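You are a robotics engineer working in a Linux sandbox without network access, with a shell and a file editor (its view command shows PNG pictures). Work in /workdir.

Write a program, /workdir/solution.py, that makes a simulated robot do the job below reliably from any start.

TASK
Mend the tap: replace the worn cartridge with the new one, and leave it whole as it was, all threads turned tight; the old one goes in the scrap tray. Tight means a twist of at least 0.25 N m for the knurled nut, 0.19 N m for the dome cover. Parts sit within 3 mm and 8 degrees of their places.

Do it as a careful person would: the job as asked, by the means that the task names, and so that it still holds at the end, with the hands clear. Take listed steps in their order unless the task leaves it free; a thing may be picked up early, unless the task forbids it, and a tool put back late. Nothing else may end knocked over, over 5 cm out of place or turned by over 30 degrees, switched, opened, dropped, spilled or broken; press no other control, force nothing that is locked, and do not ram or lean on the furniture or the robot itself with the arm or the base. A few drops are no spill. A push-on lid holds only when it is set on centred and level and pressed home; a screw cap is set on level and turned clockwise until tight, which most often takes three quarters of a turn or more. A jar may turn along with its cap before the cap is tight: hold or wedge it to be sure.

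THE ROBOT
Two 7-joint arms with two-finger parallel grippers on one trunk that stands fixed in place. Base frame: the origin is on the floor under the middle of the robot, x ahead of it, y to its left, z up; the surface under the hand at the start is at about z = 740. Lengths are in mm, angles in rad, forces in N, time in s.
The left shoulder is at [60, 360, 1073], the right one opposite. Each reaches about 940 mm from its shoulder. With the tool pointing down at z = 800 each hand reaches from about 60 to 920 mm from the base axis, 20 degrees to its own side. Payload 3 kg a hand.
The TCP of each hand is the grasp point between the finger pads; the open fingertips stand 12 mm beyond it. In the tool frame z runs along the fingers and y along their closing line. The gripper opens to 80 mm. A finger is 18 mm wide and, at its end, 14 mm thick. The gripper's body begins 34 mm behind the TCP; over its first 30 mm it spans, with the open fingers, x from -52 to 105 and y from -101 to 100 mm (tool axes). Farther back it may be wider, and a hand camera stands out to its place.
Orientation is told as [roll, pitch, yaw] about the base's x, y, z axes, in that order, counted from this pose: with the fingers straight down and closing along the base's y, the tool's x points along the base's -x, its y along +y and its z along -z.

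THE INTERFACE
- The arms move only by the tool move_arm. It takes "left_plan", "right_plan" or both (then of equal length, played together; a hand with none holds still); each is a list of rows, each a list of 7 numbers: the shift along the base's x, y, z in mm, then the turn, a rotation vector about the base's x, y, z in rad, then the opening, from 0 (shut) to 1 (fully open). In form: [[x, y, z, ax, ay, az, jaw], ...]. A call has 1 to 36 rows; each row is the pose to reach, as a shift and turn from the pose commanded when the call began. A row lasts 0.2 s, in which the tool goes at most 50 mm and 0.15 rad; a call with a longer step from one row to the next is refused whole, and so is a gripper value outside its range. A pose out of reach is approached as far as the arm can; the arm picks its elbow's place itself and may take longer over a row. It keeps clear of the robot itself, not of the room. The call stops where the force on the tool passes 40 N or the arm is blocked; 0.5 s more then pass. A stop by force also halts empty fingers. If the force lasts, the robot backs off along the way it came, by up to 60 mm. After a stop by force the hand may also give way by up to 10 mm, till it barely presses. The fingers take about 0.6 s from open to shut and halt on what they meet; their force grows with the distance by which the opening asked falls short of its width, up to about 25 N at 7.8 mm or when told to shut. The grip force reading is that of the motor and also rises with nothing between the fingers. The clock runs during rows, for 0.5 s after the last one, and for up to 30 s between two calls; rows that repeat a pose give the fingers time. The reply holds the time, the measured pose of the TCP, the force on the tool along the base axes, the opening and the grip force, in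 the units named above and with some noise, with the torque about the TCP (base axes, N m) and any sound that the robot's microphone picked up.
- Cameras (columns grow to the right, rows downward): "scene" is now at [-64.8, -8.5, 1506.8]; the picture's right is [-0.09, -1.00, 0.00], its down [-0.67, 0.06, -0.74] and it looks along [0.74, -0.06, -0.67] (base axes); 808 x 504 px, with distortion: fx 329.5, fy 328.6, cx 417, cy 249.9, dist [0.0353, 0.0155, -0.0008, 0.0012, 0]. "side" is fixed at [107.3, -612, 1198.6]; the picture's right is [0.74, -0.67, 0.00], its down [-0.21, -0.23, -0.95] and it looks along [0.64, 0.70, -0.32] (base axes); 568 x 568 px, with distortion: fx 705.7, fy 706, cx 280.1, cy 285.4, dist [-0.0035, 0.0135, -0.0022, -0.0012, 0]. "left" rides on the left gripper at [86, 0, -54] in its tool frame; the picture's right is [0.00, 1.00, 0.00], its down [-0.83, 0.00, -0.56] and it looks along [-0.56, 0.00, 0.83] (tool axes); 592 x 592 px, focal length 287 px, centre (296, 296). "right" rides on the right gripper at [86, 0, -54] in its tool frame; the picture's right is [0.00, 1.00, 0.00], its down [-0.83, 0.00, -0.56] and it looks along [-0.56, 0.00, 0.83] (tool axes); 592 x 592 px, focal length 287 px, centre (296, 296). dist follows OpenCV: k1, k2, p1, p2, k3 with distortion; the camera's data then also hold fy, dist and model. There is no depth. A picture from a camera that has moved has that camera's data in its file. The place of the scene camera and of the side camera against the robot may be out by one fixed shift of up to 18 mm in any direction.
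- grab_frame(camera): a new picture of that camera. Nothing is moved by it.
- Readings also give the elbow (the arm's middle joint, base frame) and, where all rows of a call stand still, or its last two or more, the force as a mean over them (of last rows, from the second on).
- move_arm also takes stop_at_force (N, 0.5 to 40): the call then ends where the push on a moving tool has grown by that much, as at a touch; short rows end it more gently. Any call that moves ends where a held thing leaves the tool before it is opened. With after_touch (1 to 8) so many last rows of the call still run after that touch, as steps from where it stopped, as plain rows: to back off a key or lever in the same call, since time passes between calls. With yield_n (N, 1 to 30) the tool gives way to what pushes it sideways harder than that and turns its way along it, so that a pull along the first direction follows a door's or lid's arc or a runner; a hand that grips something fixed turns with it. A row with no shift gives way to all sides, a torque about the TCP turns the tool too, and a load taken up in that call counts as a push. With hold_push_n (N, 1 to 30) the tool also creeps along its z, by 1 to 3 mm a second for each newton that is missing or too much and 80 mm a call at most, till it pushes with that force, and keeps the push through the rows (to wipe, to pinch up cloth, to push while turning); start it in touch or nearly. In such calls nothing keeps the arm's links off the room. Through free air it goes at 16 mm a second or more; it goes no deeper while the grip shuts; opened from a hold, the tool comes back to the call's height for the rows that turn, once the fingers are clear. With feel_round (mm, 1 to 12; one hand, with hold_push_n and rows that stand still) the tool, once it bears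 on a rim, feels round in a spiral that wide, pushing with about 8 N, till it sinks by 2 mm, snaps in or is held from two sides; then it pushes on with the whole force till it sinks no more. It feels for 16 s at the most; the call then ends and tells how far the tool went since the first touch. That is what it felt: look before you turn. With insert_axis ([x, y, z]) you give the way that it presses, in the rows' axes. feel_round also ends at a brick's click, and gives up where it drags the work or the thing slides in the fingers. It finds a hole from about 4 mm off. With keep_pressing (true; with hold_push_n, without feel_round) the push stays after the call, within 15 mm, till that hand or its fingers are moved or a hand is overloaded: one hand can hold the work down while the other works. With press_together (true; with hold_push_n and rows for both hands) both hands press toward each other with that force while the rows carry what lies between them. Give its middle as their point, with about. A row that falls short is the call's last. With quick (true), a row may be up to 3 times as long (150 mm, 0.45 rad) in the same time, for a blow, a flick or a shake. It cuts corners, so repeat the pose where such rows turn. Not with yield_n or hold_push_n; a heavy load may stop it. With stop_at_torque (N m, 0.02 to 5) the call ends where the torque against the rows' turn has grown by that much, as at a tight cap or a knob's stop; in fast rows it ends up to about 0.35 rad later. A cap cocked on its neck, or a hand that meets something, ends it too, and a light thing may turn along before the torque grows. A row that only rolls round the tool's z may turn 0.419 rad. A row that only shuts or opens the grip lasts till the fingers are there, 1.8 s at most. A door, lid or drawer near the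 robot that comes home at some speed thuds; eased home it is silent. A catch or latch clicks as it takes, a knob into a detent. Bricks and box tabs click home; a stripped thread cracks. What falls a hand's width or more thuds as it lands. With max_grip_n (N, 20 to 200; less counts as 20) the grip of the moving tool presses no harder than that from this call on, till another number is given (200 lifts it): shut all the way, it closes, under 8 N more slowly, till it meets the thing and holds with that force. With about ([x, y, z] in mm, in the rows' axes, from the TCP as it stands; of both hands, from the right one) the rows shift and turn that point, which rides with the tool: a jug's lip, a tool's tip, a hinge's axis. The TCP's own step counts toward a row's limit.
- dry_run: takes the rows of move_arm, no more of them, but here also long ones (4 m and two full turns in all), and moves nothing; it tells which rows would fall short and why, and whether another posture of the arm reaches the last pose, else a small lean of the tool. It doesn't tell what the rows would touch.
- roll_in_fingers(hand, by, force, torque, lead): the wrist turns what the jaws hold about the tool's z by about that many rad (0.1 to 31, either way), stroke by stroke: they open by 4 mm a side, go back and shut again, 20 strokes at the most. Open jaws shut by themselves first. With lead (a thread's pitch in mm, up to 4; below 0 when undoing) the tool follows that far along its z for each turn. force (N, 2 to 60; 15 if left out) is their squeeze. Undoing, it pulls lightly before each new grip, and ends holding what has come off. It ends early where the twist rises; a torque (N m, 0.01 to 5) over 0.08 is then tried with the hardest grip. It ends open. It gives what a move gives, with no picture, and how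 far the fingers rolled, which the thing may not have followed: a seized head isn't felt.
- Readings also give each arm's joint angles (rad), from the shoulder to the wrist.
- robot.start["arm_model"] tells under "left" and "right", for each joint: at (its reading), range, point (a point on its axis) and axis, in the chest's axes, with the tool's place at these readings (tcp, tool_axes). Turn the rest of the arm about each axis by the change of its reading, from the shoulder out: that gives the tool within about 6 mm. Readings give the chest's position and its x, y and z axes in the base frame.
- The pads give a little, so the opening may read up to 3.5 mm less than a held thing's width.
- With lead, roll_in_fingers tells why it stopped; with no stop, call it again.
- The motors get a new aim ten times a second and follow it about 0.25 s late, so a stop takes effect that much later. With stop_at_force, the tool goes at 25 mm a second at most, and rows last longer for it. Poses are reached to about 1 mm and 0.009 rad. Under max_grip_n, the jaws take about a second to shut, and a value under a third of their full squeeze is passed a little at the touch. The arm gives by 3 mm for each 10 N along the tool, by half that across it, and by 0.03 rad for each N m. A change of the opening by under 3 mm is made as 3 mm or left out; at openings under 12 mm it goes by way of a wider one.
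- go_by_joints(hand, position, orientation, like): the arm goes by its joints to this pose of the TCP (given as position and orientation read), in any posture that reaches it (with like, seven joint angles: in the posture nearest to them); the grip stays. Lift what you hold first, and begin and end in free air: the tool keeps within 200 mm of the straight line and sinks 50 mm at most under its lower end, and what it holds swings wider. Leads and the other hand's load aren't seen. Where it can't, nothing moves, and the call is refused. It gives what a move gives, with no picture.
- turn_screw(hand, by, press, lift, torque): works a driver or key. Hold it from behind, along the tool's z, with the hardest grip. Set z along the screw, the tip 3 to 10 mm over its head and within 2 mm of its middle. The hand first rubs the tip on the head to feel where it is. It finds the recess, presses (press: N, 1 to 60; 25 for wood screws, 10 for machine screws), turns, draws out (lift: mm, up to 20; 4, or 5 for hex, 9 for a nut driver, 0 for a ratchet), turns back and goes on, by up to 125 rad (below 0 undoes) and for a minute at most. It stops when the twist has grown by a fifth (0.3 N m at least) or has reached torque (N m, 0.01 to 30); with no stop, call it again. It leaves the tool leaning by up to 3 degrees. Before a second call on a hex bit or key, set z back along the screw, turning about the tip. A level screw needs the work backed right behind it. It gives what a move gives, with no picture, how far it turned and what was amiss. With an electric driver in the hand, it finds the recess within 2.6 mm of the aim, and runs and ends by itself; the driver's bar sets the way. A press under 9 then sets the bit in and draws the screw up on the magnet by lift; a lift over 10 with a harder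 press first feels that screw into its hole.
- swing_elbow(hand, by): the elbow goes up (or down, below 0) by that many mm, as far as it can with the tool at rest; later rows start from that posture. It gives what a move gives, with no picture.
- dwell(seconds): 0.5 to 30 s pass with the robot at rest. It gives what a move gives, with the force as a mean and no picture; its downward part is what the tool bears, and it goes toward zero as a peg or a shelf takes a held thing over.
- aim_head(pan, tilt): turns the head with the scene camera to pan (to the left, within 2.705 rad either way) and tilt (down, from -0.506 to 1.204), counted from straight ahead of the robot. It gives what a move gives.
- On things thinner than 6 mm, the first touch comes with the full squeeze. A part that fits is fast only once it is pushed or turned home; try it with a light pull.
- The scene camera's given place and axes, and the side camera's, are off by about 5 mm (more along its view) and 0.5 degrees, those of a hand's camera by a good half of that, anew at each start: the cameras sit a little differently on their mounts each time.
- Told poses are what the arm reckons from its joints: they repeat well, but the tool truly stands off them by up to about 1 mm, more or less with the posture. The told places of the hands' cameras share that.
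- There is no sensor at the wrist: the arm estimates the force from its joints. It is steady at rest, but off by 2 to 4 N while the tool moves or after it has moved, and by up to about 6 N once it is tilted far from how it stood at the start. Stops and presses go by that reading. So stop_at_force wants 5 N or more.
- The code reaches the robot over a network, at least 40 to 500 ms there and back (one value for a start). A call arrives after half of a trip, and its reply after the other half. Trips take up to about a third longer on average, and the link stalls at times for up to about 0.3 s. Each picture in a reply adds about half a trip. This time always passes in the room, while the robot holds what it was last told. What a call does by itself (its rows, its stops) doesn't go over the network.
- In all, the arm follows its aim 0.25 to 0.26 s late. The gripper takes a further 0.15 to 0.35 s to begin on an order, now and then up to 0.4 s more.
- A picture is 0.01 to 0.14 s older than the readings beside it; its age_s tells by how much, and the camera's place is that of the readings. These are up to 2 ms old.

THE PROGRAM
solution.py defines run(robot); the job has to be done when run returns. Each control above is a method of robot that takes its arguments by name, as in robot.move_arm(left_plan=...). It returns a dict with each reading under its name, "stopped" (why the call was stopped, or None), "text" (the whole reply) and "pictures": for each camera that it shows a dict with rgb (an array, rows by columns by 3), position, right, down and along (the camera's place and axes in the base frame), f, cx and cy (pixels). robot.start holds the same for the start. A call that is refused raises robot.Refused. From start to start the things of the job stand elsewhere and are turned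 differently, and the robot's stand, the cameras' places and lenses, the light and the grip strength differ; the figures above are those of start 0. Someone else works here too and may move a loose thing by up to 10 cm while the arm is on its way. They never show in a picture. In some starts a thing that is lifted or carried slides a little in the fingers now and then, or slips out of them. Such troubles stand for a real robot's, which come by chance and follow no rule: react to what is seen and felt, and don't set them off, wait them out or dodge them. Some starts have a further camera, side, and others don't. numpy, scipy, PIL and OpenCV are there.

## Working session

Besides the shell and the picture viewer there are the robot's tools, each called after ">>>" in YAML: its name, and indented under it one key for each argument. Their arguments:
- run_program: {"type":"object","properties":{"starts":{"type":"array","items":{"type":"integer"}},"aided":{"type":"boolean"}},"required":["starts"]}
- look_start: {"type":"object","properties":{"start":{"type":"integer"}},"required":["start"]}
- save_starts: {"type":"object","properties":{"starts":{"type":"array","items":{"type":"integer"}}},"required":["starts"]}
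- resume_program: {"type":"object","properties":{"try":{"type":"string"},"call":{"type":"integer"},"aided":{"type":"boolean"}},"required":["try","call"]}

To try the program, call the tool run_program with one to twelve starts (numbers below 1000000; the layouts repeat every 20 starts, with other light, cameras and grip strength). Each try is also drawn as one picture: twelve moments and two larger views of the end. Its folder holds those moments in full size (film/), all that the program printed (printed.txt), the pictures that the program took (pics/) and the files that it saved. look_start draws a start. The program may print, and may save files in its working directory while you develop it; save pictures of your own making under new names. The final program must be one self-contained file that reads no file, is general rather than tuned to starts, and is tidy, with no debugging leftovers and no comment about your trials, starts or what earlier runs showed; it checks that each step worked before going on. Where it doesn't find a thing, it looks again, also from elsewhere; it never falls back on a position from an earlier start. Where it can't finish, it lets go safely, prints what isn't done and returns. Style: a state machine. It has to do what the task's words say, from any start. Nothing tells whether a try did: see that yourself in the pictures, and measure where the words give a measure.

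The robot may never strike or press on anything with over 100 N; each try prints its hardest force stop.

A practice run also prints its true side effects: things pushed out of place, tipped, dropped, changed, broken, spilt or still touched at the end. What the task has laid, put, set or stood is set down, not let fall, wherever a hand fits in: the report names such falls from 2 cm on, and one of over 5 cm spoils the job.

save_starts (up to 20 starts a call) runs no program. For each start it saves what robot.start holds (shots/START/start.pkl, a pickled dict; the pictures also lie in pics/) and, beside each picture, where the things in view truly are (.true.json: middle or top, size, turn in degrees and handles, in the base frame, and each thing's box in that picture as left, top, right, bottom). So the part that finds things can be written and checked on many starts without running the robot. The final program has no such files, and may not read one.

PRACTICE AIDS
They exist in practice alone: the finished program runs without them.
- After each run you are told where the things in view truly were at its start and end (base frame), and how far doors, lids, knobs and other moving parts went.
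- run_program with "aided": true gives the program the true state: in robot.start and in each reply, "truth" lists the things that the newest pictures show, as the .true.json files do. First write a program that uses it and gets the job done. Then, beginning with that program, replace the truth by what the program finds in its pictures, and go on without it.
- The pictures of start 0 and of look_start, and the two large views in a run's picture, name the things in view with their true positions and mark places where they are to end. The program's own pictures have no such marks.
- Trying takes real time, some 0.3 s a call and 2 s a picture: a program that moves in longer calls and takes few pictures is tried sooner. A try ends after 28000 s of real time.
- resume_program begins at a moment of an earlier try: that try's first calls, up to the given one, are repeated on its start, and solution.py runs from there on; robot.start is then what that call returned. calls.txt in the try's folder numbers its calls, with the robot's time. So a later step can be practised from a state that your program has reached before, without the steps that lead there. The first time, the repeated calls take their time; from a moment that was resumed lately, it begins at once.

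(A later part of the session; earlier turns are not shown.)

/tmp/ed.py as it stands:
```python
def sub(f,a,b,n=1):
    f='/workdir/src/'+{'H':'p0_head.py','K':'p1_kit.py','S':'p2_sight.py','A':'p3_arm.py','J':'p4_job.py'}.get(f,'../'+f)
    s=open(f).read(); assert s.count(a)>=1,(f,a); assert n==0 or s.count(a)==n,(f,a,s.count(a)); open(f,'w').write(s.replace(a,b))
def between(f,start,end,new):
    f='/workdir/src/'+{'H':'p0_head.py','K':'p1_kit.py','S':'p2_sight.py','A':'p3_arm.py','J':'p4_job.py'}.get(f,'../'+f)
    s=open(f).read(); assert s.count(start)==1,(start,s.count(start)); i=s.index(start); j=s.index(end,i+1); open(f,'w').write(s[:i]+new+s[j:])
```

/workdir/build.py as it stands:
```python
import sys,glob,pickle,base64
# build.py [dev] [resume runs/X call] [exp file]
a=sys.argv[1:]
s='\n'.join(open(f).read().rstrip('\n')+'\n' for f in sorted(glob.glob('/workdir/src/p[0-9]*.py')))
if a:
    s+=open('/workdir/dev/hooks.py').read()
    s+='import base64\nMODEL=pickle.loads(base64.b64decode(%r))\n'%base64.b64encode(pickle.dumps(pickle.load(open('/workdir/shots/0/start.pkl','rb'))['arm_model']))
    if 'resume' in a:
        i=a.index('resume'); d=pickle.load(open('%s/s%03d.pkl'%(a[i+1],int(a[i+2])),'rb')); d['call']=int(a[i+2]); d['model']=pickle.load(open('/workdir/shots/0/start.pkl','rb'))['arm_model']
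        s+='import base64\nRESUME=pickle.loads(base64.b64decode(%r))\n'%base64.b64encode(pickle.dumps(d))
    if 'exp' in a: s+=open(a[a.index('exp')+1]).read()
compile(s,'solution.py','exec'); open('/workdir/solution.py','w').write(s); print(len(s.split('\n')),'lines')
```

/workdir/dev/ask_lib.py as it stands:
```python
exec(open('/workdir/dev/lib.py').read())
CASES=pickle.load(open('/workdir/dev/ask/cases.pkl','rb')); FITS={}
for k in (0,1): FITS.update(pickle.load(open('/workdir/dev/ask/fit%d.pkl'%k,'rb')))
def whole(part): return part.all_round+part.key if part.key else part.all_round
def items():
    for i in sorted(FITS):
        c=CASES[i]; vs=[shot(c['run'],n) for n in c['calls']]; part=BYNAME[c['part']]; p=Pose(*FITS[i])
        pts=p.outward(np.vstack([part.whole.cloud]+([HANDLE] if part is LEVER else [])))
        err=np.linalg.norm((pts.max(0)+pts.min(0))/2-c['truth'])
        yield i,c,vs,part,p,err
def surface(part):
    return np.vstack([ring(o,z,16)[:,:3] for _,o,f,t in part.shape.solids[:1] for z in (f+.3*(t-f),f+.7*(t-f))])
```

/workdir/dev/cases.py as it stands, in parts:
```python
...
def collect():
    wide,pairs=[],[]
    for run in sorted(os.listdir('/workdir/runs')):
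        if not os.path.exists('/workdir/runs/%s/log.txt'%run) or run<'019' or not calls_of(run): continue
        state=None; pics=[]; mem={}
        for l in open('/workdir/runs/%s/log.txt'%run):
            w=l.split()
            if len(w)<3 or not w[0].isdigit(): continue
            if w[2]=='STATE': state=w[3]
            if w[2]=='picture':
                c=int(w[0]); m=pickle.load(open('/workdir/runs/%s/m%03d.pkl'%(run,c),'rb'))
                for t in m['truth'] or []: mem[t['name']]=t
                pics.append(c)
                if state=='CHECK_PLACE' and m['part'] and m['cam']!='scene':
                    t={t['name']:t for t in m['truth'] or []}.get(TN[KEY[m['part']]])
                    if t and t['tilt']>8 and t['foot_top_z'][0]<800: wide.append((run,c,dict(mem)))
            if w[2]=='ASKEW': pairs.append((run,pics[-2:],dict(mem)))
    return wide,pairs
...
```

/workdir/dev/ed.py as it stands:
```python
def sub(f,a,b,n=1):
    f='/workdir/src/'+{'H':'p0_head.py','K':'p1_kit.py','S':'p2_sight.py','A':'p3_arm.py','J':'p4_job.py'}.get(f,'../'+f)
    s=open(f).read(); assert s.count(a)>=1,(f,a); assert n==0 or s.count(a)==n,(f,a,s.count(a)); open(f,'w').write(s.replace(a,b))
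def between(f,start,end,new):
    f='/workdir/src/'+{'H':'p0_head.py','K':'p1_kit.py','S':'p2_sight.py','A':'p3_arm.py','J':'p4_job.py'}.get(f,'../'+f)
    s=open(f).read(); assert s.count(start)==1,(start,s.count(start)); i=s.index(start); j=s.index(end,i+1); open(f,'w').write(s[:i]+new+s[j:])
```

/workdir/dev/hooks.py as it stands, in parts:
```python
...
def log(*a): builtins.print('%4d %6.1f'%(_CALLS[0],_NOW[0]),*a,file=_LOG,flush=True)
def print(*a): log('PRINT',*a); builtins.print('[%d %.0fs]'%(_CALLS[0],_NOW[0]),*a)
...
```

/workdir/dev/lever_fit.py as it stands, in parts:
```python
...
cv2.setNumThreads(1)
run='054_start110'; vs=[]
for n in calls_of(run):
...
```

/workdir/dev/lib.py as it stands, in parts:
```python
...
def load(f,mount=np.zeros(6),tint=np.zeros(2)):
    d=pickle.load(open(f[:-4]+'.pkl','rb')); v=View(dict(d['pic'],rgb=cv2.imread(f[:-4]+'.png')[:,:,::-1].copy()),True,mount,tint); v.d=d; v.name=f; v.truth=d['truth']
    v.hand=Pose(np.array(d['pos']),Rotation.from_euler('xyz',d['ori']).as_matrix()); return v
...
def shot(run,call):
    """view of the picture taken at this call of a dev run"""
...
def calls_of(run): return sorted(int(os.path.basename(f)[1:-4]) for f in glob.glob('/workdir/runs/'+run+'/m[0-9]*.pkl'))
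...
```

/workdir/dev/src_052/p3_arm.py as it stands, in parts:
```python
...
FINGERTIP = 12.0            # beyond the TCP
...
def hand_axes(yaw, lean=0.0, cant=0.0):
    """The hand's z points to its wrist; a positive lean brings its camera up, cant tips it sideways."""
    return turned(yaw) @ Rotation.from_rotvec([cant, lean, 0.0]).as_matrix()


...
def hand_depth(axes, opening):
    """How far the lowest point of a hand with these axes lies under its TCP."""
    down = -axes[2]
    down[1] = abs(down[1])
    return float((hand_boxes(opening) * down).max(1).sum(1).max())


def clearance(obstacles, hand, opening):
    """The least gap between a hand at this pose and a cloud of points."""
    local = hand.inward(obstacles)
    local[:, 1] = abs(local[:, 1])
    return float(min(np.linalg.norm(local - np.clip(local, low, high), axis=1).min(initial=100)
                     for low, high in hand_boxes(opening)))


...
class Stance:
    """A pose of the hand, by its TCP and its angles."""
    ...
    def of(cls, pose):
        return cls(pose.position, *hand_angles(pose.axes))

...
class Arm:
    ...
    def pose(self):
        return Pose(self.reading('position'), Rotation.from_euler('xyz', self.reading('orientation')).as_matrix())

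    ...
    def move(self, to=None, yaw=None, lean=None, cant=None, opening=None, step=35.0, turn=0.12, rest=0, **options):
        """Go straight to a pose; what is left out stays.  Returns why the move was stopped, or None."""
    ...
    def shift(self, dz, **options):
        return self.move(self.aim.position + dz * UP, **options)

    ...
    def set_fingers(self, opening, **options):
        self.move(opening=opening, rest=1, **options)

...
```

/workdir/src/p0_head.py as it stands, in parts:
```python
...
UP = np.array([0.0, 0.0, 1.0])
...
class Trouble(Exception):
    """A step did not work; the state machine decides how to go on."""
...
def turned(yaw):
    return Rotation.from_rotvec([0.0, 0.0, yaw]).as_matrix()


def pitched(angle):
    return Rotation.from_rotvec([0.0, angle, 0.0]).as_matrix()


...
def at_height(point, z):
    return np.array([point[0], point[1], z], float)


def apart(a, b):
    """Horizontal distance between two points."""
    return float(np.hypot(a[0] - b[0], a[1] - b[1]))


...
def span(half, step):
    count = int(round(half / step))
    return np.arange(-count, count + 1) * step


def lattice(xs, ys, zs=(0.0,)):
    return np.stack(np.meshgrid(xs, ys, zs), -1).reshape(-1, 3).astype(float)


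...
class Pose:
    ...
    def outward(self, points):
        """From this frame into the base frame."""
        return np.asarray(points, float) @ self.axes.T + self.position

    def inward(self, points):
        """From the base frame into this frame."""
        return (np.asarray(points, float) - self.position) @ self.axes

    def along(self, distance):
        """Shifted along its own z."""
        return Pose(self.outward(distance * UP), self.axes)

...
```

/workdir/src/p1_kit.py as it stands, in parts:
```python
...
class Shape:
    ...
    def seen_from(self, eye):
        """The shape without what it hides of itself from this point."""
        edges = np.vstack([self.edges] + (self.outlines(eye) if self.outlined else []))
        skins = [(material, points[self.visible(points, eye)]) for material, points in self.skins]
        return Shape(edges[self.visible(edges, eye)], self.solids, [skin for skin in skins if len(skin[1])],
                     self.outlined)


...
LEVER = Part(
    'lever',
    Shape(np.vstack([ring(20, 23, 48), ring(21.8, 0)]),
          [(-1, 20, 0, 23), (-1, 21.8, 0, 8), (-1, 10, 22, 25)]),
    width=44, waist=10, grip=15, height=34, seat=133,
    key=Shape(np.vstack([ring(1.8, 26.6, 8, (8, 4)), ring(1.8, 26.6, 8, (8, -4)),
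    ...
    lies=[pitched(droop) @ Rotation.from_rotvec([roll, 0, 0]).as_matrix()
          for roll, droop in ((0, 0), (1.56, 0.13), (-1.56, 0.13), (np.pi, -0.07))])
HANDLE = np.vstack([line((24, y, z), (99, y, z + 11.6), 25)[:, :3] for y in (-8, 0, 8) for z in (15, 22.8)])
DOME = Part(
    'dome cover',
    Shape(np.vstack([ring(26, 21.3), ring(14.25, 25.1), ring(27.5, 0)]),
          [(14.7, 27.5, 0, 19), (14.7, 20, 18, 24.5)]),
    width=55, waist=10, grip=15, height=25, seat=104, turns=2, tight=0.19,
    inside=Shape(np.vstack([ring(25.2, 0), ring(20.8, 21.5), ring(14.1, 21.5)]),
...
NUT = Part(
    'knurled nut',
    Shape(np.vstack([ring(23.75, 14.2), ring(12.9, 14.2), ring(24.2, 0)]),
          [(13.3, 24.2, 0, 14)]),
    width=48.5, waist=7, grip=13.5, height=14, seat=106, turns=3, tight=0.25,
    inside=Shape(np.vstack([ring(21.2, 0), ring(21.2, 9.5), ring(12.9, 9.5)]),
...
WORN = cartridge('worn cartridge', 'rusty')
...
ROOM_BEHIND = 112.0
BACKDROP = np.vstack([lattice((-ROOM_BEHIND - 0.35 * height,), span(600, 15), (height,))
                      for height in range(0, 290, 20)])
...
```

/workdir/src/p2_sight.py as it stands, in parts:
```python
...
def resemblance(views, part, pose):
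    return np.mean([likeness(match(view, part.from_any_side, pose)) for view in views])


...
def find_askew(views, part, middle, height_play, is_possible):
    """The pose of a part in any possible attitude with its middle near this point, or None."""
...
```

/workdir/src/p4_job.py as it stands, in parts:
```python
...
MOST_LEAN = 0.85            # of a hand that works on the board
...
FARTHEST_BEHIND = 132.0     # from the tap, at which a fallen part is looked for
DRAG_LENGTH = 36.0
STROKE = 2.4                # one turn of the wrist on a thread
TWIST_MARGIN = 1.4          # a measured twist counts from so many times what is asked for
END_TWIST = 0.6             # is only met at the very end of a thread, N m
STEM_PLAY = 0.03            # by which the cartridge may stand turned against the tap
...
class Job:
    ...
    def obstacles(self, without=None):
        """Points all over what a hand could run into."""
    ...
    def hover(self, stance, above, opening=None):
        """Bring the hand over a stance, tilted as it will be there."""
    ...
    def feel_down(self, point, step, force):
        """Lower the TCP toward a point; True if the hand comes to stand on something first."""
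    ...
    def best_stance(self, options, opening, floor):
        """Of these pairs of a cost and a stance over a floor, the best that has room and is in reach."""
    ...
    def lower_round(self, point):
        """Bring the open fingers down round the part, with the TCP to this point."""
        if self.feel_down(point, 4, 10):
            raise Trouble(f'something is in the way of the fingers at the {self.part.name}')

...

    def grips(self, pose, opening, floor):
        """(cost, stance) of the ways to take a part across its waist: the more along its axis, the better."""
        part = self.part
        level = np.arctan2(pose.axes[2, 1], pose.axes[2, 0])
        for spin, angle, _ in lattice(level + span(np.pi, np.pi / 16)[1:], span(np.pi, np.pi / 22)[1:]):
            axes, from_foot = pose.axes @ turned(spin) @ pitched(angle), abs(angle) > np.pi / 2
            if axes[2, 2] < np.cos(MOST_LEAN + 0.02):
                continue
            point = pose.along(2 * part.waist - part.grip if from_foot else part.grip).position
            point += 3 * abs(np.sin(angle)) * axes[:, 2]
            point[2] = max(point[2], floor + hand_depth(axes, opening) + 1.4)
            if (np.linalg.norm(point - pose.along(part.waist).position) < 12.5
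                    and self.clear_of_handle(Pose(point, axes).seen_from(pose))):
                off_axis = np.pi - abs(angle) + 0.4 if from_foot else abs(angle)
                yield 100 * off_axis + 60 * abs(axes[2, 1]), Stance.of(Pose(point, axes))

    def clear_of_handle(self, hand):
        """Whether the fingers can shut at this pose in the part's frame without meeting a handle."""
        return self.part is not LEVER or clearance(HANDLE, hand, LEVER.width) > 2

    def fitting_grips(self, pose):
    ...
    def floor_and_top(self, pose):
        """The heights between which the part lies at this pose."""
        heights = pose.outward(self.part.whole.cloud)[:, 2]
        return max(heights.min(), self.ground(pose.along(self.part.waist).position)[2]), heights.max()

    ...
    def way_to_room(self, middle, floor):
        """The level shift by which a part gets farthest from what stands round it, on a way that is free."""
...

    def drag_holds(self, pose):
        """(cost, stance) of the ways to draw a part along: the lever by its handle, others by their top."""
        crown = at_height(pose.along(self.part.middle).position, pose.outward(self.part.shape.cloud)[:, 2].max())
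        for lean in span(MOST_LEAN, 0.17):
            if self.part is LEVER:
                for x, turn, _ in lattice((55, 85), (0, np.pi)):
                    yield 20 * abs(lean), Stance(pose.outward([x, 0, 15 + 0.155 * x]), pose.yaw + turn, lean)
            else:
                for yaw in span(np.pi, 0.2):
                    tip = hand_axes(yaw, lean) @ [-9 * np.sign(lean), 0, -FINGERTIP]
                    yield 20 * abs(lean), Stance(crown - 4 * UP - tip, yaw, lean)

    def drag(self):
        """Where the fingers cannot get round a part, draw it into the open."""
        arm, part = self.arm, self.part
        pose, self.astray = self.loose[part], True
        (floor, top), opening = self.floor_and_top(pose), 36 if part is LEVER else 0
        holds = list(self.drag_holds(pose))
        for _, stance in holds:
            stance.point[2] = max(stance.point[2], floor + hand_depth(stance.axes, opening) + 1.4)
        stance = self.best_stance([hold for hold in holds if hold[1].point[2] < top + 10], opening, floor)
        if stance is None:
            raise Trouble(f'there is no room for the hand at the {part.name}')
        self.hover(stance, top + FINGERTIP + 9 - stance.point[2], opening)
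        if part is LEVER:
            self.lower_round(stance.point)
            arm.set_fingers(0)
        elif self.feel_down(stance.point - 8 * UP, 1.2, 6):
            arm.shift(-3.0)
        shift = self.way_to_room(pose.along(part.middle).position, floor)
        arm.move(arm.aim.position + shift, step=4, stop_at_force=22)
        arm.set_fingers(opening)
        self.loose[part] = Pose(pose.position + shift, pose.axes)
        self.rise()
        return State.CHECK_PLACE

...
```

View /workdir/v/m1.png

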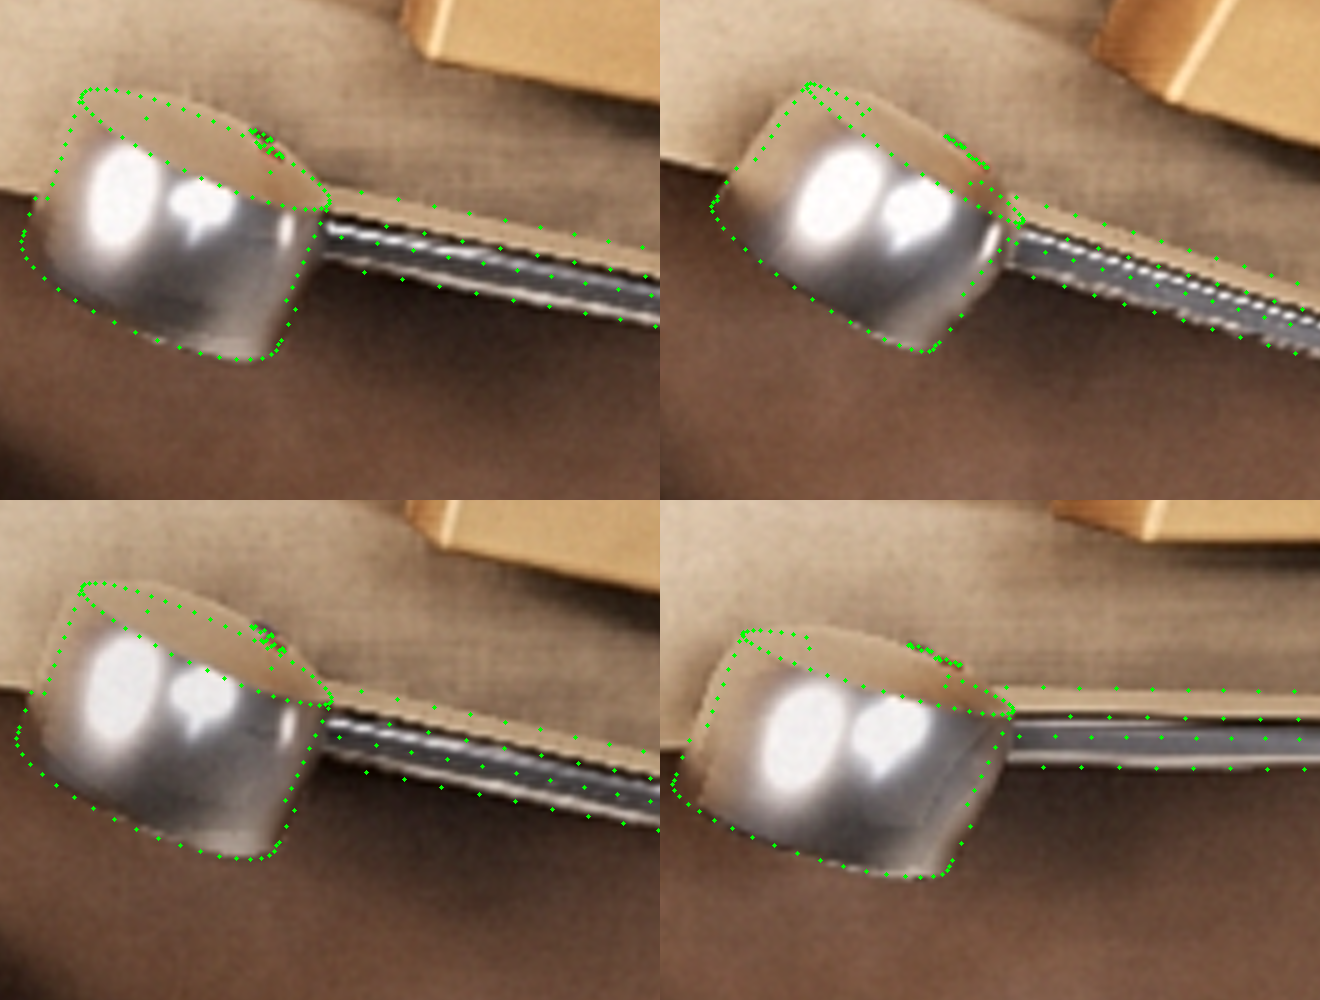

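```bash
cd /workdir && python - <<'E'
exec(open('/tmp/ed.py').read())
sub('K',"[(-1, 20, 0, 23), (-1, 21.8, 0, 8), (-1, 10, 22, 25)]","[(-1, 21.8, 0, 18), (-1, 20.3, 17, 23), (-1, 10, 22, 25)]")
E
(OMP_NUM_THREADS=1 python /tmp/b.py 0 > /tmp/o0 & OMP_NUM_THREADS=1 python /tmp/b.py 1 > /tmp/o1; wait); cat /tmp/o0 /tmp/o1
```

```text
30 [24, 30]
    6/16 sup 84 sunk 4.0 res 0.97 [725.32 116.3  773.13] tilt 89 [ 0.21  0.96 -0.18]
   14/16 sup 83 sunk 1.3 res 0.97 [725.06 116.58 772.73] tilt 88 [ 0.21  0.97 -0.15]
    4/16 sup 59 sunk 17.6 res 0.88 [728.02 114.88 775.04] tilt 84 [-0.13 -0.86 -0.5 ]
    7/16 sup 58 sunk 2.6 res 0.88 [728.12 113.93 774.83] tilt 100 [ 0.31  0.91 -0.27]
338 [332, 338]
   14/16 sup 65 sunk 3.0 res 0.91 [725.84 116.6  771.03] tilt 90 [ 0.27  0.95 -0.15]
    7/16 sup 52 sunk 20.2 res 0.86 [732.92 116.68 753.94] tilt 100 [-0.03  0.51  0.86]
    4/16 sup 51 sunk 58.9 res 0.86 [727.72 115.16 773.66] tilt 86 [-0.03 -0.38 -0.93]
    5/16 sup 47 sunk 0.5 res 0.84 [727.78 115.02 774.42] tilt 85 [-0.2  -0.96 -0.2 ]
660 [654, 660]
   14/16 sup 94 sunk 0.6 res 1.01 [724.82 116.3  773.34] tilt 88 [ 0.21  0.97 -0.14]
    6/16 sup 81 sunk 0.8 res 0.96 [725.16 116.32 773.2 ] tilt 89 [ 0.2   0.97 -0.12]
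    5/16 sup 63 sunk 58.3 res 0.91 [728.28 114.98 772.95] tilt 85 [-0.01 -0.4  -0.92]
    4/16 sup 53 sunk 54.0 res 0.87 [727.63 114.29 775.4 ] tilt 84 [-0.02 -0.44 -0.9 ]
838 [832, 838]
   14/16 sup 78 sunk 3.0 res 0.96 [724.84 116.21 773.48] tilt 89 [ 0.21  0.96 -0.17]
    4/16 sup 76 sunk 0.3 res 0.95 [724.67 116.13 773.86] tilt 89 [ 0.21  0.97 -0.15]
    6/16 sup 63 sunk 0.4 res 0.91 [725.02 116.24 773.48] tilt 89 [0.21 0.98 0.05]
    7/16 sup 48 sunk 18.8 res 0.86 [727.02 113.24 778.06] tilt 100 [ 0.29  0.83 -0.48]
878 [872, 878]
    4/16 sup 75 sunk 20.6 res 0.94 [731.32 126.85 774.03] tilt 82 [ 0.21  0.82 -0.53]
   14/16 sup 60 sunk -1.6 res 0.89 [726.59 127.16 775.27] tilt 88 [ 0.21  0.98 -0.02]
   13/16 sup 59 sunk 1.5 res 0.88 [731.43 126.99 773.92] tilt 82 [ 0.17  0.98 -0.13]
    7/16 sup 55 sunk 6.2 res 0.87 [735.42 130.79 762.49] tilt 104 [0.16 0.98 0.08]
903 [896, 903]
    5/16 sup 79 sunk 42.3 res 0.95 [731.11 126.08 774.39] tilt 83 [-0.03 -0.65 -0.76]
   14/16 sup 75 sunk 2.3 res 0.94 [727.87 127.3  773.26] tilt 90 [ 0.16  0.97 -0.16]
    6/16 sup 62 sunk 1.0 res 0.91 [732.63 125.81 772.29] tilt 104 [0.15 0.98 0.1 ]
    7/16 sup 59 sunk 32.6 res 0.91 [731.32 124.61 776.59] tilt 104 [ 0.28  0.75 -0.6 ]
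928 [922, 928]
    5/16 sup 74 sunk 48.8 res 0.93 [731.47 127.01 772.33] tilt 84 [-0.02 -0.59 -0.81]
    4/16 sup 72 sunk 42.8 res 0.93 [731.22 126.65 773.47] tilt 83 [-0.03 -0.65 -0.76]
    6/16 sup 47 sunk 29.2 res 0.86 [732.62 126.18 772.15] tilt 104 [ 0.24  0.82 -0.51]
    7/16 sup 46 sunk 47.4 res 0.86 [734.6  128.38 765.18] tilt 105 [ 0.27  0.73 -0.63]
181 [175, 181]
    6/16 sup 74 sunk 7.8 res 0.94 [725.34 115.72 773.58] tilt 90 [ 0.22  0.95 -0.22]
    5/16 sup 57 sunk 39.5 res 0.88 [728.31 115.06 773.74] tilt 84 [-0.07 -0.69 -0.72]
   14/16 sup 54 sunk 2.3 res 0.87 [728.74 115.68 772.92] tilt 83 [-0.18 -0.98 -0.09]
    4/16 sup 52 sunk 55.8 res 0.87 [727.53 114.34 775.3 ] tilt 85 [-0.01 -0.4  -0.92]
516 [510, 516]
    6/16 sup 75 sunk 0.4 res 0.95 [724.87 116.15 773.58] tilt 88 [ 0.21  0.97 -0.15]
    4/16 sup 74 sunk 0.5 res 0.94 [724.95 116.16 773.59] tilt 88 [ 0.21  0.97 -0.15]
   14/16 sup 74 sunk 1.4 res 0.94 [725.13 116.32 773.17] tilt 88 [ 0.21  0.96 -0.16]
    7/16 sup 49 sunk 33.9 res 0.87 [727.79 113.36 777.13] tilt 100 [ 0.3   0.72 -0.63]
818 [812, 818]
    4/16 sup 69 sunk 37.4 res 0.91 [729.73 117.05 770.13] tilt 82 [-0.05 -0.74 -0.67]
    5/16 sup 68 sunk 35.7 res 0.93 [728.85 115.31 774.23] tilt 81 [-0.04 -0.72 -0.7 ]
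   14/16 sup 65 sunk -3.0 res 0.92 [724.23 114.73 777.  ] tilt 91 [ 0.23  0.97 -0.07]
    6/16 sup 50 sunk 19.5 res 0.87 [728.89 117.3  768.11] tilt 98 [ 0.24  0.89 -0.39]
851 [844, 851]
   14/16 sup 86 sunk 1.2 res 0.98 [725.1  116.21 773.25] tilt 89 [ 0.21  0.97 -0.15]
    6/16 sup 82 sunk 1.7 res 0.97 [725.17 116.15 773.42] tilt 89 [ 0.21  0.96 -0.16]
    4/16 sup 77 sunk 1.6 res 0.95 [725.16 116.16 773.43] tilt 89 [ 0.21  0.97 -0.16]
    7/16 sup 35 sunk 38.8 res 0.82 [729.11 113.95 774.66] tilt 102 [ 0.3   0.7  -0.65]
890 [884, 890]
   14/16 sup 76 sunk 1.2 res 0.95 [727.86 127.5  773.65] tilt 90 [ 0.16  0.98 -0.15]
    6/16 sup 64 sunk 36.6 res 0.93 [732.75 126.05 772.74] tilt 106 [ 0.26  0.76 -0.59]
    4/16 sup 57 sunk 30.7 res 0.92 [731.89 126.64 774.45] tilt 80 [ 0.24  0.72 -0.65]
    7/16 sup 54 sunk 34.0 res 0.88 [735.28 129.79 763.53] tilt 105 [ 0.22  0.86 -0.47]
916 [909, 916]
   14/16 sup 63 sunk -0.2 res 0.90 [727.   127.14 773.85] tilt 89 [ 0.21  0.98 -0.01]
    6/16 sup 62 sunk 42.9 res 0.92 [733.77 126.48 769.69] tilt 106 [ 0.28  0.73 -0.63]
    7/16 sup 57 sunk 3.1 res 0.88 [735.75 129.82 763.51] tilt 105 [0.16 0.99 0.05]
    4/16 sup 56 sunk 61.6 res 0.95 [732.65 127.17 772.09] tilt 80 [ 0.19  0.04 -0.98]
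940 [934, 940]
    4/16 sup 85 sunk 41.4 res 0.96 [731.07 126.7  773.9 ] tilt 83 [-0.04 -0.67 -0.75]
    5/16 sup 59 sunk 30.4 res 0.91 [731.74 127.17 772.47] tilt 82 [ 0.22  0.75 -0.62]
    7/16 sup 58 sunk 7.2 res 0.88 [734.86 129.86 763.31] tilt 103 [0.16 0.98 0.09]
    6/16 sup 53 sunk 40.0 res 0.89 [732.85 126.63 770.74] tilt 104 [ 0.26  0.75 -0.61]
```

```bash
cd /workdir && python - <<'E'
exec(open('/tmp/ed.py').read())
sub('K',"          for roll, droop in ((0, 0), (1.56, 0.13), (-1.56, 0.13), (np.pi, -0.07))])","          for roll, droop in ((0, 0), (1.56, 0.13), (-1.56, 0.13), (np.pi, -0.07))],\n    likeness=0.9)")
E
cat > /tmp/c.py <<'E'
exec(open('/workdir/dev/ask_lib.py').read())
cv2.setNumThreads(1); K=int(sys.argv[1])
L=[i for i in sorted(FITS) if CASES[i]['part']=='lever']
print(len(L),CASES[L[0]]) if K==0 else 0
def job(v):
    j=Job.__new__(Job); j.tap=v.tap; j.board=j.tap.position[2]; j.tray=None; j.loose={}; return j
for i in L[K::2]:
    c=CASES[i]; vs=[shot(c['run'],n) for n in c['calls']]; p0=Pose(*FITS[i]); j=job(vs[0])
    p=find_askew(vs,replace(LEVER,likeness=-9),p0.along(12).position,18,partial(j.is_possible,LEVER))
    if p is None: print(i,'none'); continue
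    pts=p.outward(np.vstack([LEVER.whole.cloud,HANDLE])); err=np.linalg.norm((pts.max(0)+pts.min(0))/2-c['truth'])
    print(i,c['run'][-14:],'res %.2f err %.0f tilt %.0f base %.0f'%(resemblance(vs,LEVER,p),err,np.degrees(p.tilt),apart(vs[0].camera.position,vs[1].camera.position)),j.tap.inward(p.position),flush=True)
run='054_start110'; cs=calls_of(run)
F=[(int(l.split()[0]),float(l.split()[3]),np.array(l.split('mid [')[1].split(']')[0].split(),float)) for l in open('/workdir/runs/%s/log.txt'%run) if 'ASKEW 0' in l]
F=[f for f in F if apart(f[2],(727,120))>40]; F.sort(key=lambda f:-f[1])
for last,s,m in F[:24][K::2]:
    k=cs.index(last); vs=[shot(run,n) for n in cs[k-2:k+1]]
    vs=[vs[0],vs[2]] if apart(vs[0].camera.position,vs[1].camera.position)<60 else vs[1:]
    j=job(vs[0]); p=find_askew(vs,replace(LEVER,likeness=-9),m,12,partial(j.is_possible,LEVER))
    print('F',last,s,m,p and 'res %.2f tilt %.0f'%(resemblance(vs,LEVER,p),np.degrees(p.tilt)),flush=True)
E
(OMP_NUM_THREADS=1 python /tmp/c.py 0 > /tmp/o0 & OMP_NUM_THREADS=1 python /tmp/c.py 1 > /tmp/o1; wait); cat /tmp/o0 /tmp/o1
```

```text
Still running in the background as job /tmp/bash_jobs.1000/2ef1e2c40ef7 (pid 9251).
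```

```bash
cd /workdir && cat /tmp/o0 /tmp/o1; cat shots/10/pics/000_scene.true.json | python -c "
import json,sys
j=json.load(sys.stdin)
for t in (j if isinstance(j,list) else j.get('things',j)): print({k:v for k,v in t.items() if k!='box'})"
```

```text
81 {'run': '041_start10', 'calls': [73, 76], 'q': 0.69, 'part': 'lever', 'tilt': 51, 'mid': array([626.5, 242.2, 908. ]), 'truth': array([600., 242., 879.]), 'ttilt': 51.0, 'near': np.True_}
242 041_start10 res 1.14 err 5 tilt 51 base 123 [  1.65  -0.45 145.37]
256 041_start13 res 1.14 err 3 tilt 0 base 119 [ 124.85 -181.17   -0.74]
266 041_start19 res 0.62 err 150 tilt 174 base 59 [-130.28  -10.26   62.76]
268 041_start19 res 1.08 err 10 tilt 92 base 26 [-76.66 144.51  20.59]
270 041_start19 res 0.86 err 123 tilt 89 base 79 [-32.04  81.46  52.54]
272 041_start19 res 0.89 err 284 tilt 70 base 119 [ -20.34 -125.82   14.18]
274 041_start19 res 0.85 err 67 tilt 63 base 27 [-122.95  104.1    -3.04]
276 041_start19 res 0.84 err 122 tilt 89 base 81 [-32.52  79.44  46.27]
278 041_start19 res 0.61 err 142 tilt 21 base 116 [-62.94 300.46   2.14]
280 041_start19 res 0.64 err 149 tilt 20 base 46 [-16.92  14.09  34.14]
282 041_start19 res 0.83 err 284 tilt 80 base 119 [ -21.01 -126.9    17.24]
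284 041_start19 res 0.78 err 268 tilt 86 base 119 [ 52.77 -73.86  55.2 ]
286 041_start19 res 1.15 err 10 tilt 90 base 17 [-82.33 146.49  22.29]
288 041_start19 res 0.72 err 177 tilt 39 base 27 [-30.34  18.75  40.37]
290 041_start19 res 0.84 err 194 tilt 105 base 64 [ 52.75 134.2   13.26]
292 041_start19 res 0.72 err 20 tilt 40 base 26 [-122.75  153.09    3.02]
294 none
296 041_start19 res 0.70 err 184 tilt 41 base 46 [-23.81  25.99  39.14]
298 none
302 041_start3 res 1.07 err 1 tilt 8 base 111 [ -1.14  -0.22 137.41]
304 041_start3 res 0.71 err 181 tilt 106 base 111 [ -20.43 -110.71   16.99]
306 041_start3 res 1.10 err 1 tilt 8 base 112 [ -1.39  -0.07 137.32]
308 041_start3 res 0.83 err 237 tilt 89 base 109 [-125.78  -37.32   29.17]
310 none
313 041_start7 res 1.18 err 3 tilt 0 base 116 [ 102.44 -191.57   -0.74]
330 049_start5 res 0.62 err 766 tilt 24 base 118 [  27.67 -127.21   -3.5 ]
332 049_start5 res 0.67 err 737 tilt 135 base 117 [ -18.67 -414.88   23.95]
334 none
336 none
338 049_start5 res 0.87 err 812 tilt 101 base 17 [ 68.58 -79.66  51.6 ]
340 049_start5 res 0.64 err 811 tilt 164 base 117 [ 62.3  -75.11  47.72]
342 none
344 none
346 049_start5 res 0.71 err 1108 tilt 93 base 116 [ -1.34 418.7   10.79]
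348 049_start5 res 0.76 err 747 tilt 77 base 117 [ 169.06 -413.02   13.73]
350 049_start5 res 0.78 err 824 tilt 87 base 117 [  53.13 -142.1    55.06]
352 049_start5 res 0.82 err 998 tilt 89 base 116 [ 49.31 297.28  16.65]
354 049_start5 res 0.70 err 811 tilt 109 base 117 [ -11.95 -109.98   17.48]
356 049_start5 res 0.69 err 803 tilt 105 base 117 [  45.84 -132.41   16.7 ]
358 049_start5 res 0.76 err 989 tilt 75 base 114 [-16.79 240.52   8.49]
360 none
F 91 0.47 [588.1  -2.4 782.4] res 0.73 tilt 90
244 041_start12 res 1.11 err 1 tilt 1 base 112 [ -0.93  -0.24 134.3 ]
260 041_start14 res 1.08 err 1 tilt 7 base 123 [ -1.1   -0.58 138.29]
267 041_start19 res 1.06 err 4 tilt 83 base 9 [-83.86 141.89  14.21]
269 041_start19 res 0.70 err 148 tilt 18 base 46 [-21.47  12.01  41.77]
271 041_start19 res 0.79 err 152 tilt 155 base 117 [-28.56 197.97  16.56]
273 041_start19 res 0.64 err 267 tilt 4 base 120 [  35.68 -119.44    4.94]
275 041_start19 res 0.70 err 202 tilt 22 base 46 [-17.36  14.27  37.68]
277 041_start19 res 0.88 err 284 tilt 72 base 119 [ -19.92 -125.24   12.33]
279 none
281 041_start19 res 0.71 err 126 tilt 125 base 117 [ 34.93 131.26  21.8 ]
283 041_start19 res 0.73 err 274 tilt 74 base 119 [ -12.02 -125.64   11.6 ]
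285 none
287 041_start19 res 0.69 err 189 tilt 104 base 116 [-63.22 283.92  13.62]
289 none
291 none
293 041_start19 res 0.78 err 111 tilt 90 base 119 [-21.54 191.74  13.43]
295 041_start19 res 0.66 err 265 tilt 2 base 120 [  31.38 -120.99    7.19]
297 041_start19 res 0.68 err 291 tilt 103 base 118 [  -9.67 -108.5    16.03]
299 none
303 none
305 041_start3 res 0.78 err 340 tilt 88 base 111 [ 73.46 267.89   8.81]
307 041_start3 res 0.74 err 182 tilt 104 base 111 [ -19.61 -111.49   18.99]
309 041_start3 res 0.68 err 212 tilt 35 base 43 [ 22.16 121.85   9.97]
311 041_start3 res 1.11 err 1 tilt 8 base 111 [ -1.37  -0.07 137.42]
324 041_start9 res 1.19 err 5 tilt 49 base 120 [  3.56   0.65 145.41]
331 049_start5 res 0.77 err 787 tilt 89 base 117 [ -11.52 -135.69   13.46]
333 049_start5 res 0.85 err 1032 tilt 88 base 115 [ 39.83 293.68  11.55]
335 none
337 049_start5 res 0.66 err 1065 tilt 4 base 116 [-16.5  421.53 -10.5 ]
339 049_start5 res 0.74 err 789 tilt 103 base 117 [ 170.13 -435.48   18.44]
341 none
343 049_start5 res 0.68 err 831 tilt 176 base 16 [ 73.21 -83.97  64.34]
345 049_start5 res 0.77 err 997 tilt 90 base 114 [ 49.27 297.14  15.47]
347 049_start5 res 0.77 err 838 tilt 77 base 9 [  86.63 -126.99   26.35]
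349 none
351 none
353 049_start5 res 0.64 err 820 tilt 7 base 8 [ 22.03 -80.42  29.12]
355 049_start5 res 0.69 err 747 tilt 177 base 117 [ 178.35 -425.7    19.3 ]
357 049_start5 res 0.67 err 816 tilt 108 base 118 [  69.56 -106.74   19.94]
359 049_start5 res 0.79 err 1029 tilt 93 base 116 [ -6.82 285.72  15.49]
F 244 0.44 [583.2 366.  785.8] res 0.76 tilt 92
F 54 0.43 [661.9 356.1 771. ] res 0.72 tilt 98
F 229 0.39 [660.  -40.6 784.1] res 0.79 tilt 89
{'name': 'new cartridge', 'centre': [528.0, 85.0, 788.0], 'size': [35.0, 38.0, 72.0], 'yaw': -132.0, 'tilt': 0, 'foot_top_z': [752.0, 824.0]}
{'name': 'dome cover', 'centre': [640.0, 245.0, 869.0], 'size': [55.0, 55.0, 25.0], 'yaw': -90.0, 'tilt': 0, 'foot_top_z': [856.0, 881.0]}
{'name': 'mixer lever', 'centre': [601.0, 245.0, 902.0], 'size': [44.0, 123.0, 34.0], 'yaw': -90.0, 'tilt': 0, 'foot_top_z': [885.0, 919.0]}
{'name': 'scrap', 'top': [620.0, -85.0, 756.0], 'size': [124.0, 104.0], 'yaw': -90.0}
{'name': 'scrap tray', 'centre': [620.0, -85.0, 766.0], 'size': [130.0, 110.0, 28.0], 'yaw': -90.0, 'tilt': 0, 'foot_top_z': [752.0, 780.0]}
{'name': 'old mixer tap', 'centre': [576.0, 245.0, 810.0], 'size': [200.0, 238.0, 116.0], 'yaw': -90.0, 'tilt': 0, 'foot_top_z': [752.0, 868.0]}
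{'name': 'tap kit board', 'centre': [570.0, 245.0, 746.0], 'size': [880.0, 320.0, 12.0], 'yaw': -90.0, 'tilt': 0, 'foot_top_z': [740.0, 752.0]}
```

```bash
cd /workdir && kill -- -$(cat /tmp/bash_jobs.1000/2ef1e2c40ef7/pid); python - <<'E'
exec(open('/tmp/ed.py').read())
sub('K',"    likeness=0.9)","    likeness=0.92)")
sub('K',"-ROOM_BEHIND - 0.35 * height","-ROOM_BEHIND - 0.45 * height")
between('J',"    def grips(self, pose, opening, floor):","    def clear_of_handle",'''    def grips(self, pose, opening, floor):
        """(cost, stance) of the ways to take a part across its waist: the more along its axis, the better."""
        part = self.part
        level = np.arctan2(pose.axes[2, 1], pose.axes[2, 0])
        for spin, angle, low in lattice(level + span(np.pi, np.pi / 16)[1:], span(np.pi, np.pi / 22)[1:],
                                        (False, True) if part is LEVER else (False,)):
            waist = Pose(pose.along(part.waist).position, pose.axes @ turned(spin))
            axes, from_foot = waist.axes @ pitched(angle), abs(angle) > np.pi / 2
            if axes[2, 2] < np.cos(MOST_LEAN + 0.02):
                continue
            height = UNDER_HANDLE if low else 2 * part.waist - part.grip if from_foot else part.grip
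            point = pose.along(height).position + 3 * abs(np.sin(angle)) * axes[:, 2]
            point[2] = max(point[2], floor + hand_depth(axes, opening) + 1.4)
            offset = waist.inward(point)
            if (np.linalg.norm(offset) < 12.5 and abs(offset[0]) < 8
                    and self.clear_of_handle(Pose(point, axes).seen_from(pose))):
                off_axis = np.pi - abs(angle) + 0.4 if from_foot else abs(angle)
                yield 100 * off_axis + 60 * abs(axes[2, 1]) + 40 * low, Stance.of(Pose(point, axes))

''')
between('J',"    def drag_holds(self, pose):","        shift = self.way_to_room",'''    def handle_holds(self, pose):
        """The stances in which the fingers are round the lever's handle."""
        for x, turn, lean in lattice((55, 85), (0, np.pi), span(MOST_LEAN, 0.17)):
            yield Stance(pose.outward([x, 0, 15 + 0.155 * x]), pose.yaw + turn, lean)

    def crown_holds(self, pose):
        """The stances in which the shut fingertips stand on a part's top."""
        crown = at_height(pose.along(self.part.middle).position, pose.outward(self.part.shape.cloud)[:, 2].max())
        for yaw, lean, _ in lattice(span(np.pi, 0.2), span(MOST_LEAN, 0.17)):
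            tip = hand_axes(yaw, lean) @ [-9 * np.sign(lean), 0, -FINGERTIP]
            yield Stance(crown - 4 * UP - tip, yaw, lean)

    def hover_to_drag(self, pose, holds, opening):
        """Bring the hand over the most upright of these stances that has room.  Returns it, or None."""
        (floor, top), options = self.floor_and_top(pose), []
        for stance in holds:
            stance.point[2] = max(stance.point[2], floor + hand_depth(stance.axes, opening) + 1.4)
            if stance.point[2] < top + 10:
                options.append((20 * abs(stance.lean), stance))
        stance = self.best_stance(options, opening, floor)
        if stance:
            self.hover(stance, top + FINGERTIP + 9 - stance.point[2], opening)
        return stance

    def drag(self):
        """Where the fingers cannot get round a part, draw it into the open: by its handle or by its top."""
        arm, part = self.arm, self.part
        pose, self.astray = self.loose[part], True
        by_handle = part is LEVER and self.hover_to_drag(pose, self.handle_holds(pose), HANDLE_OPENING)
        stance = by_handle or self.hover_to_drag(pose, self.crown_holds(pose), 0)
        if stance is None:
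            raise Trouble(f'there is no room for the hand at the {part.name}')
        if by_handle:
            self.lower_round(stance.point)
            arm.set_fingers(0)
        elif self.feel_down(stance.point - 8 * UP, 1.2, 6):
            arm.shift(-3.0)
''')
sub('J',"""        shift = self.way_to_room(pose.along(part.middle).position, floor)
        arm.move(arm.aim.position + shift, step=4, stop_at_force=22)
        arm.set_fingers(opening)
""","""        shift = self.way_to_room(pose.along(part.middle).position, self.floor_and_top(pose)[0])
        arm.move(arm.aim.position + shift, step=4, stop_at_force=22)
        if by_handle:
            arm.set_fingers(HANDLE_OPENING)
""")
sub('J',"DRAG_LENGTH = 36.0\n","DRAG_LENGTH = 36.0\nHANDLE_OPENING = 36.0\nUNDER_HANDLE = 2.0          # the TCP above the lever's foot, where a finger passes under its handle\n")
E
cat > /tmp/d.py <<'E'
exec(open('/workdir/dev/lib.py').read())
T=Pose(*pickle.load(open('/tmp/lever110.pkl','rb')))
j=Job.__new__(Job); j.tap=Pose(np.array([641,245,752.2]),turned(-3.141)); j.board=752.2; j.tray=Pose(np.array([620,-85,752.2]),turned(np.pi)); j.stack=[WORN,NUT,DOME]; j.part=LEVER
for d in (0,30,60,200):
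    P=Pose(T.position+[-d,-d*1.3 if d<100 else 0,0],T.axes); j.loose={LEVER:P}
    floor,top=j.floor_and_top(P); ob=j.obstacles(LEVER); ob=ob[ob[:,2]>floor+2]
    G=sorted(j.grips(P,64,floor),key=lambda e:e[0]); print(d,len(G),floor,top)
    n=0
    for c,s in G:
        room=min(clearance(ob,Pose(s.point+out*s.way_out+above*UP,s.axes),64) for out, above in ((0, 0), (30, 0), (40, 25), (40, 60), (40, 110)))
        if room>3 and n<6: n+=1; print('  %.0f room %.0f'%(c,room),P.inward(s.point),np.array([s.yaw,s.lean,s.cant]))
print(j.way_to_room(T.along(12).position,752))
E
python /tmp/d.py
```

```text
0 37 752.3252516568875 796.0994442403506
  180 room 5 [-0.87 -2.62  2.81] [-0.23 -0.27  0.2 ]
30 37 752.3252516568875 796.0994442403506
  152 room 6 [-0.83 -3.33  3.38] [ 2.88  0.55 -0.21]
  166 room 4 [-0.86 -3.    3.14] [-0.25 -0.41  0.2 ]
  166 room 9 [-0.86 -3.    3.14] [ 2.89  0.41 -0.2 ]
  169 room 4 [-0.34 -2.74  2.81] [ 2.94  0.27 -0.  ]
  169 room 9 [-0.34 -2.74  2.81] [-0.21 -0.27  0.  ]
  180 room 10 [-0.87 -2.62  2.81] [-0.23 -0.27  0.2 ]
60 37 752.3252516568875 796.0994442403506
  169 room 11 [-0.34 -2.74  2.81] [ 2.94  0.27 -0.  ]
  169 room 9 [-0.34 -2.74  2.81] [-0.21 -0.27  0.  ]
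  183 room 12 [-0.36 -2.92  2.42] [ 2.94  0.13 -0.  ]
  183 room 12 [-0.36 -2.92  2.42] [-0.21 -0.13  0.  ]
  195 room 7 [-0.93 -2.79  2.42] [-0.22 -0.13  0.2 ]
  195 room 8 [-0.93 -2.79  2.42] [ 2.92  0.13 -0.2 ]
200 37 752.3252516568875 796.0994442403506
  169 room 3 [-0.34 -2.74  2.81] [ 2.94  0.27 -0.  ]
  180 room 3 [-0.87 -2.62  2.81] [-0.23 -0.27  0.2 ]
  180 room 3 [-0.87 -2.62  2.81] [ 2.91  0.27 -0.2 ]
  195 room 3 [-0.93 -2.79  2.42] [-0.22 -0.13  0.2 ]
  195 room 3 [-0.93 -2.79  2.42] [ 2.92  0.13 -0.2 ]
  209 room 3 [-0.95 -2.85  2.  ] [-0.21  0.01  0.2 ]
[-21.19 -29.11   0.  ]
```

```bash
cd /workdir && echo "FAILURES_ALLOWED=1" >> dev/x14.py && python build.py dev exp dev/x14.py
```

```text
2307 lines
```

>>> resume_program:
  try: "052_start110"
  call: 68
  aided: true

```text
start 110: the program ran to its end; ended at 462 s after 157 calls; force stops 0; side effects: none; picture: runs/055_start110/film.png
truly, at the start (base frame, mm): new cartridge middle [528.0, 85.0, 788.0], turned -132.0 degrees; dome cover middle [640.0, 245.0, 869.0], turned -90.0 degrees; mixer lever middle [601.0, 245.0, 902.0], turned -90.0 degrees; scrap top [620.0, -85.0, 756.0], turned -90.0 degrees; old mixer tap middle [576.0, 245.0, 810.0], turned -90.0 degrees; scrap tray middle [620.0, -85.0, 766.0], turned -90.0 degrees; tap kit board middle [570.0, 245.0, 746.0], turned -90.0 degrees
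truly, at the end (base frame, mm): new cartridge middle [528.0, 85.0, 788.0], turned -132.0 degrees; dome cover middle [640.0, 245.0, 869.0], turned -90.0 degrees; mixer lever middle [540.0, 551.0, 769.0], turned 92.0 degrees; worn cartridge middle [639.0, 245.0, 866.0], turned -90.0 degrees; scrap top [620.0, -85.0, 756.0], turned -90.0 degrees; folded work shorts middle [602.0, -386.0, 764.0], turned -89.0 degrees; folded work shorts middle [584.0, -401.0, 748.0], turned -91.0 degrees; old mixer tap middle [576.0, 245.0, 810.0], turned -90.0 degrees
[36 248s] PICK_UP: a part has slipped out of the left hand
[136 391s] PUT_DOWN: a part has slipped out of the left hand
[157 462s] Not done: the new cartridge is not fast in its place; the knurled nut is not fast in its place; the dome cover is not fast in its place; the lever is not fast in its place; the worn cartridge is not in the scrap tray.
```

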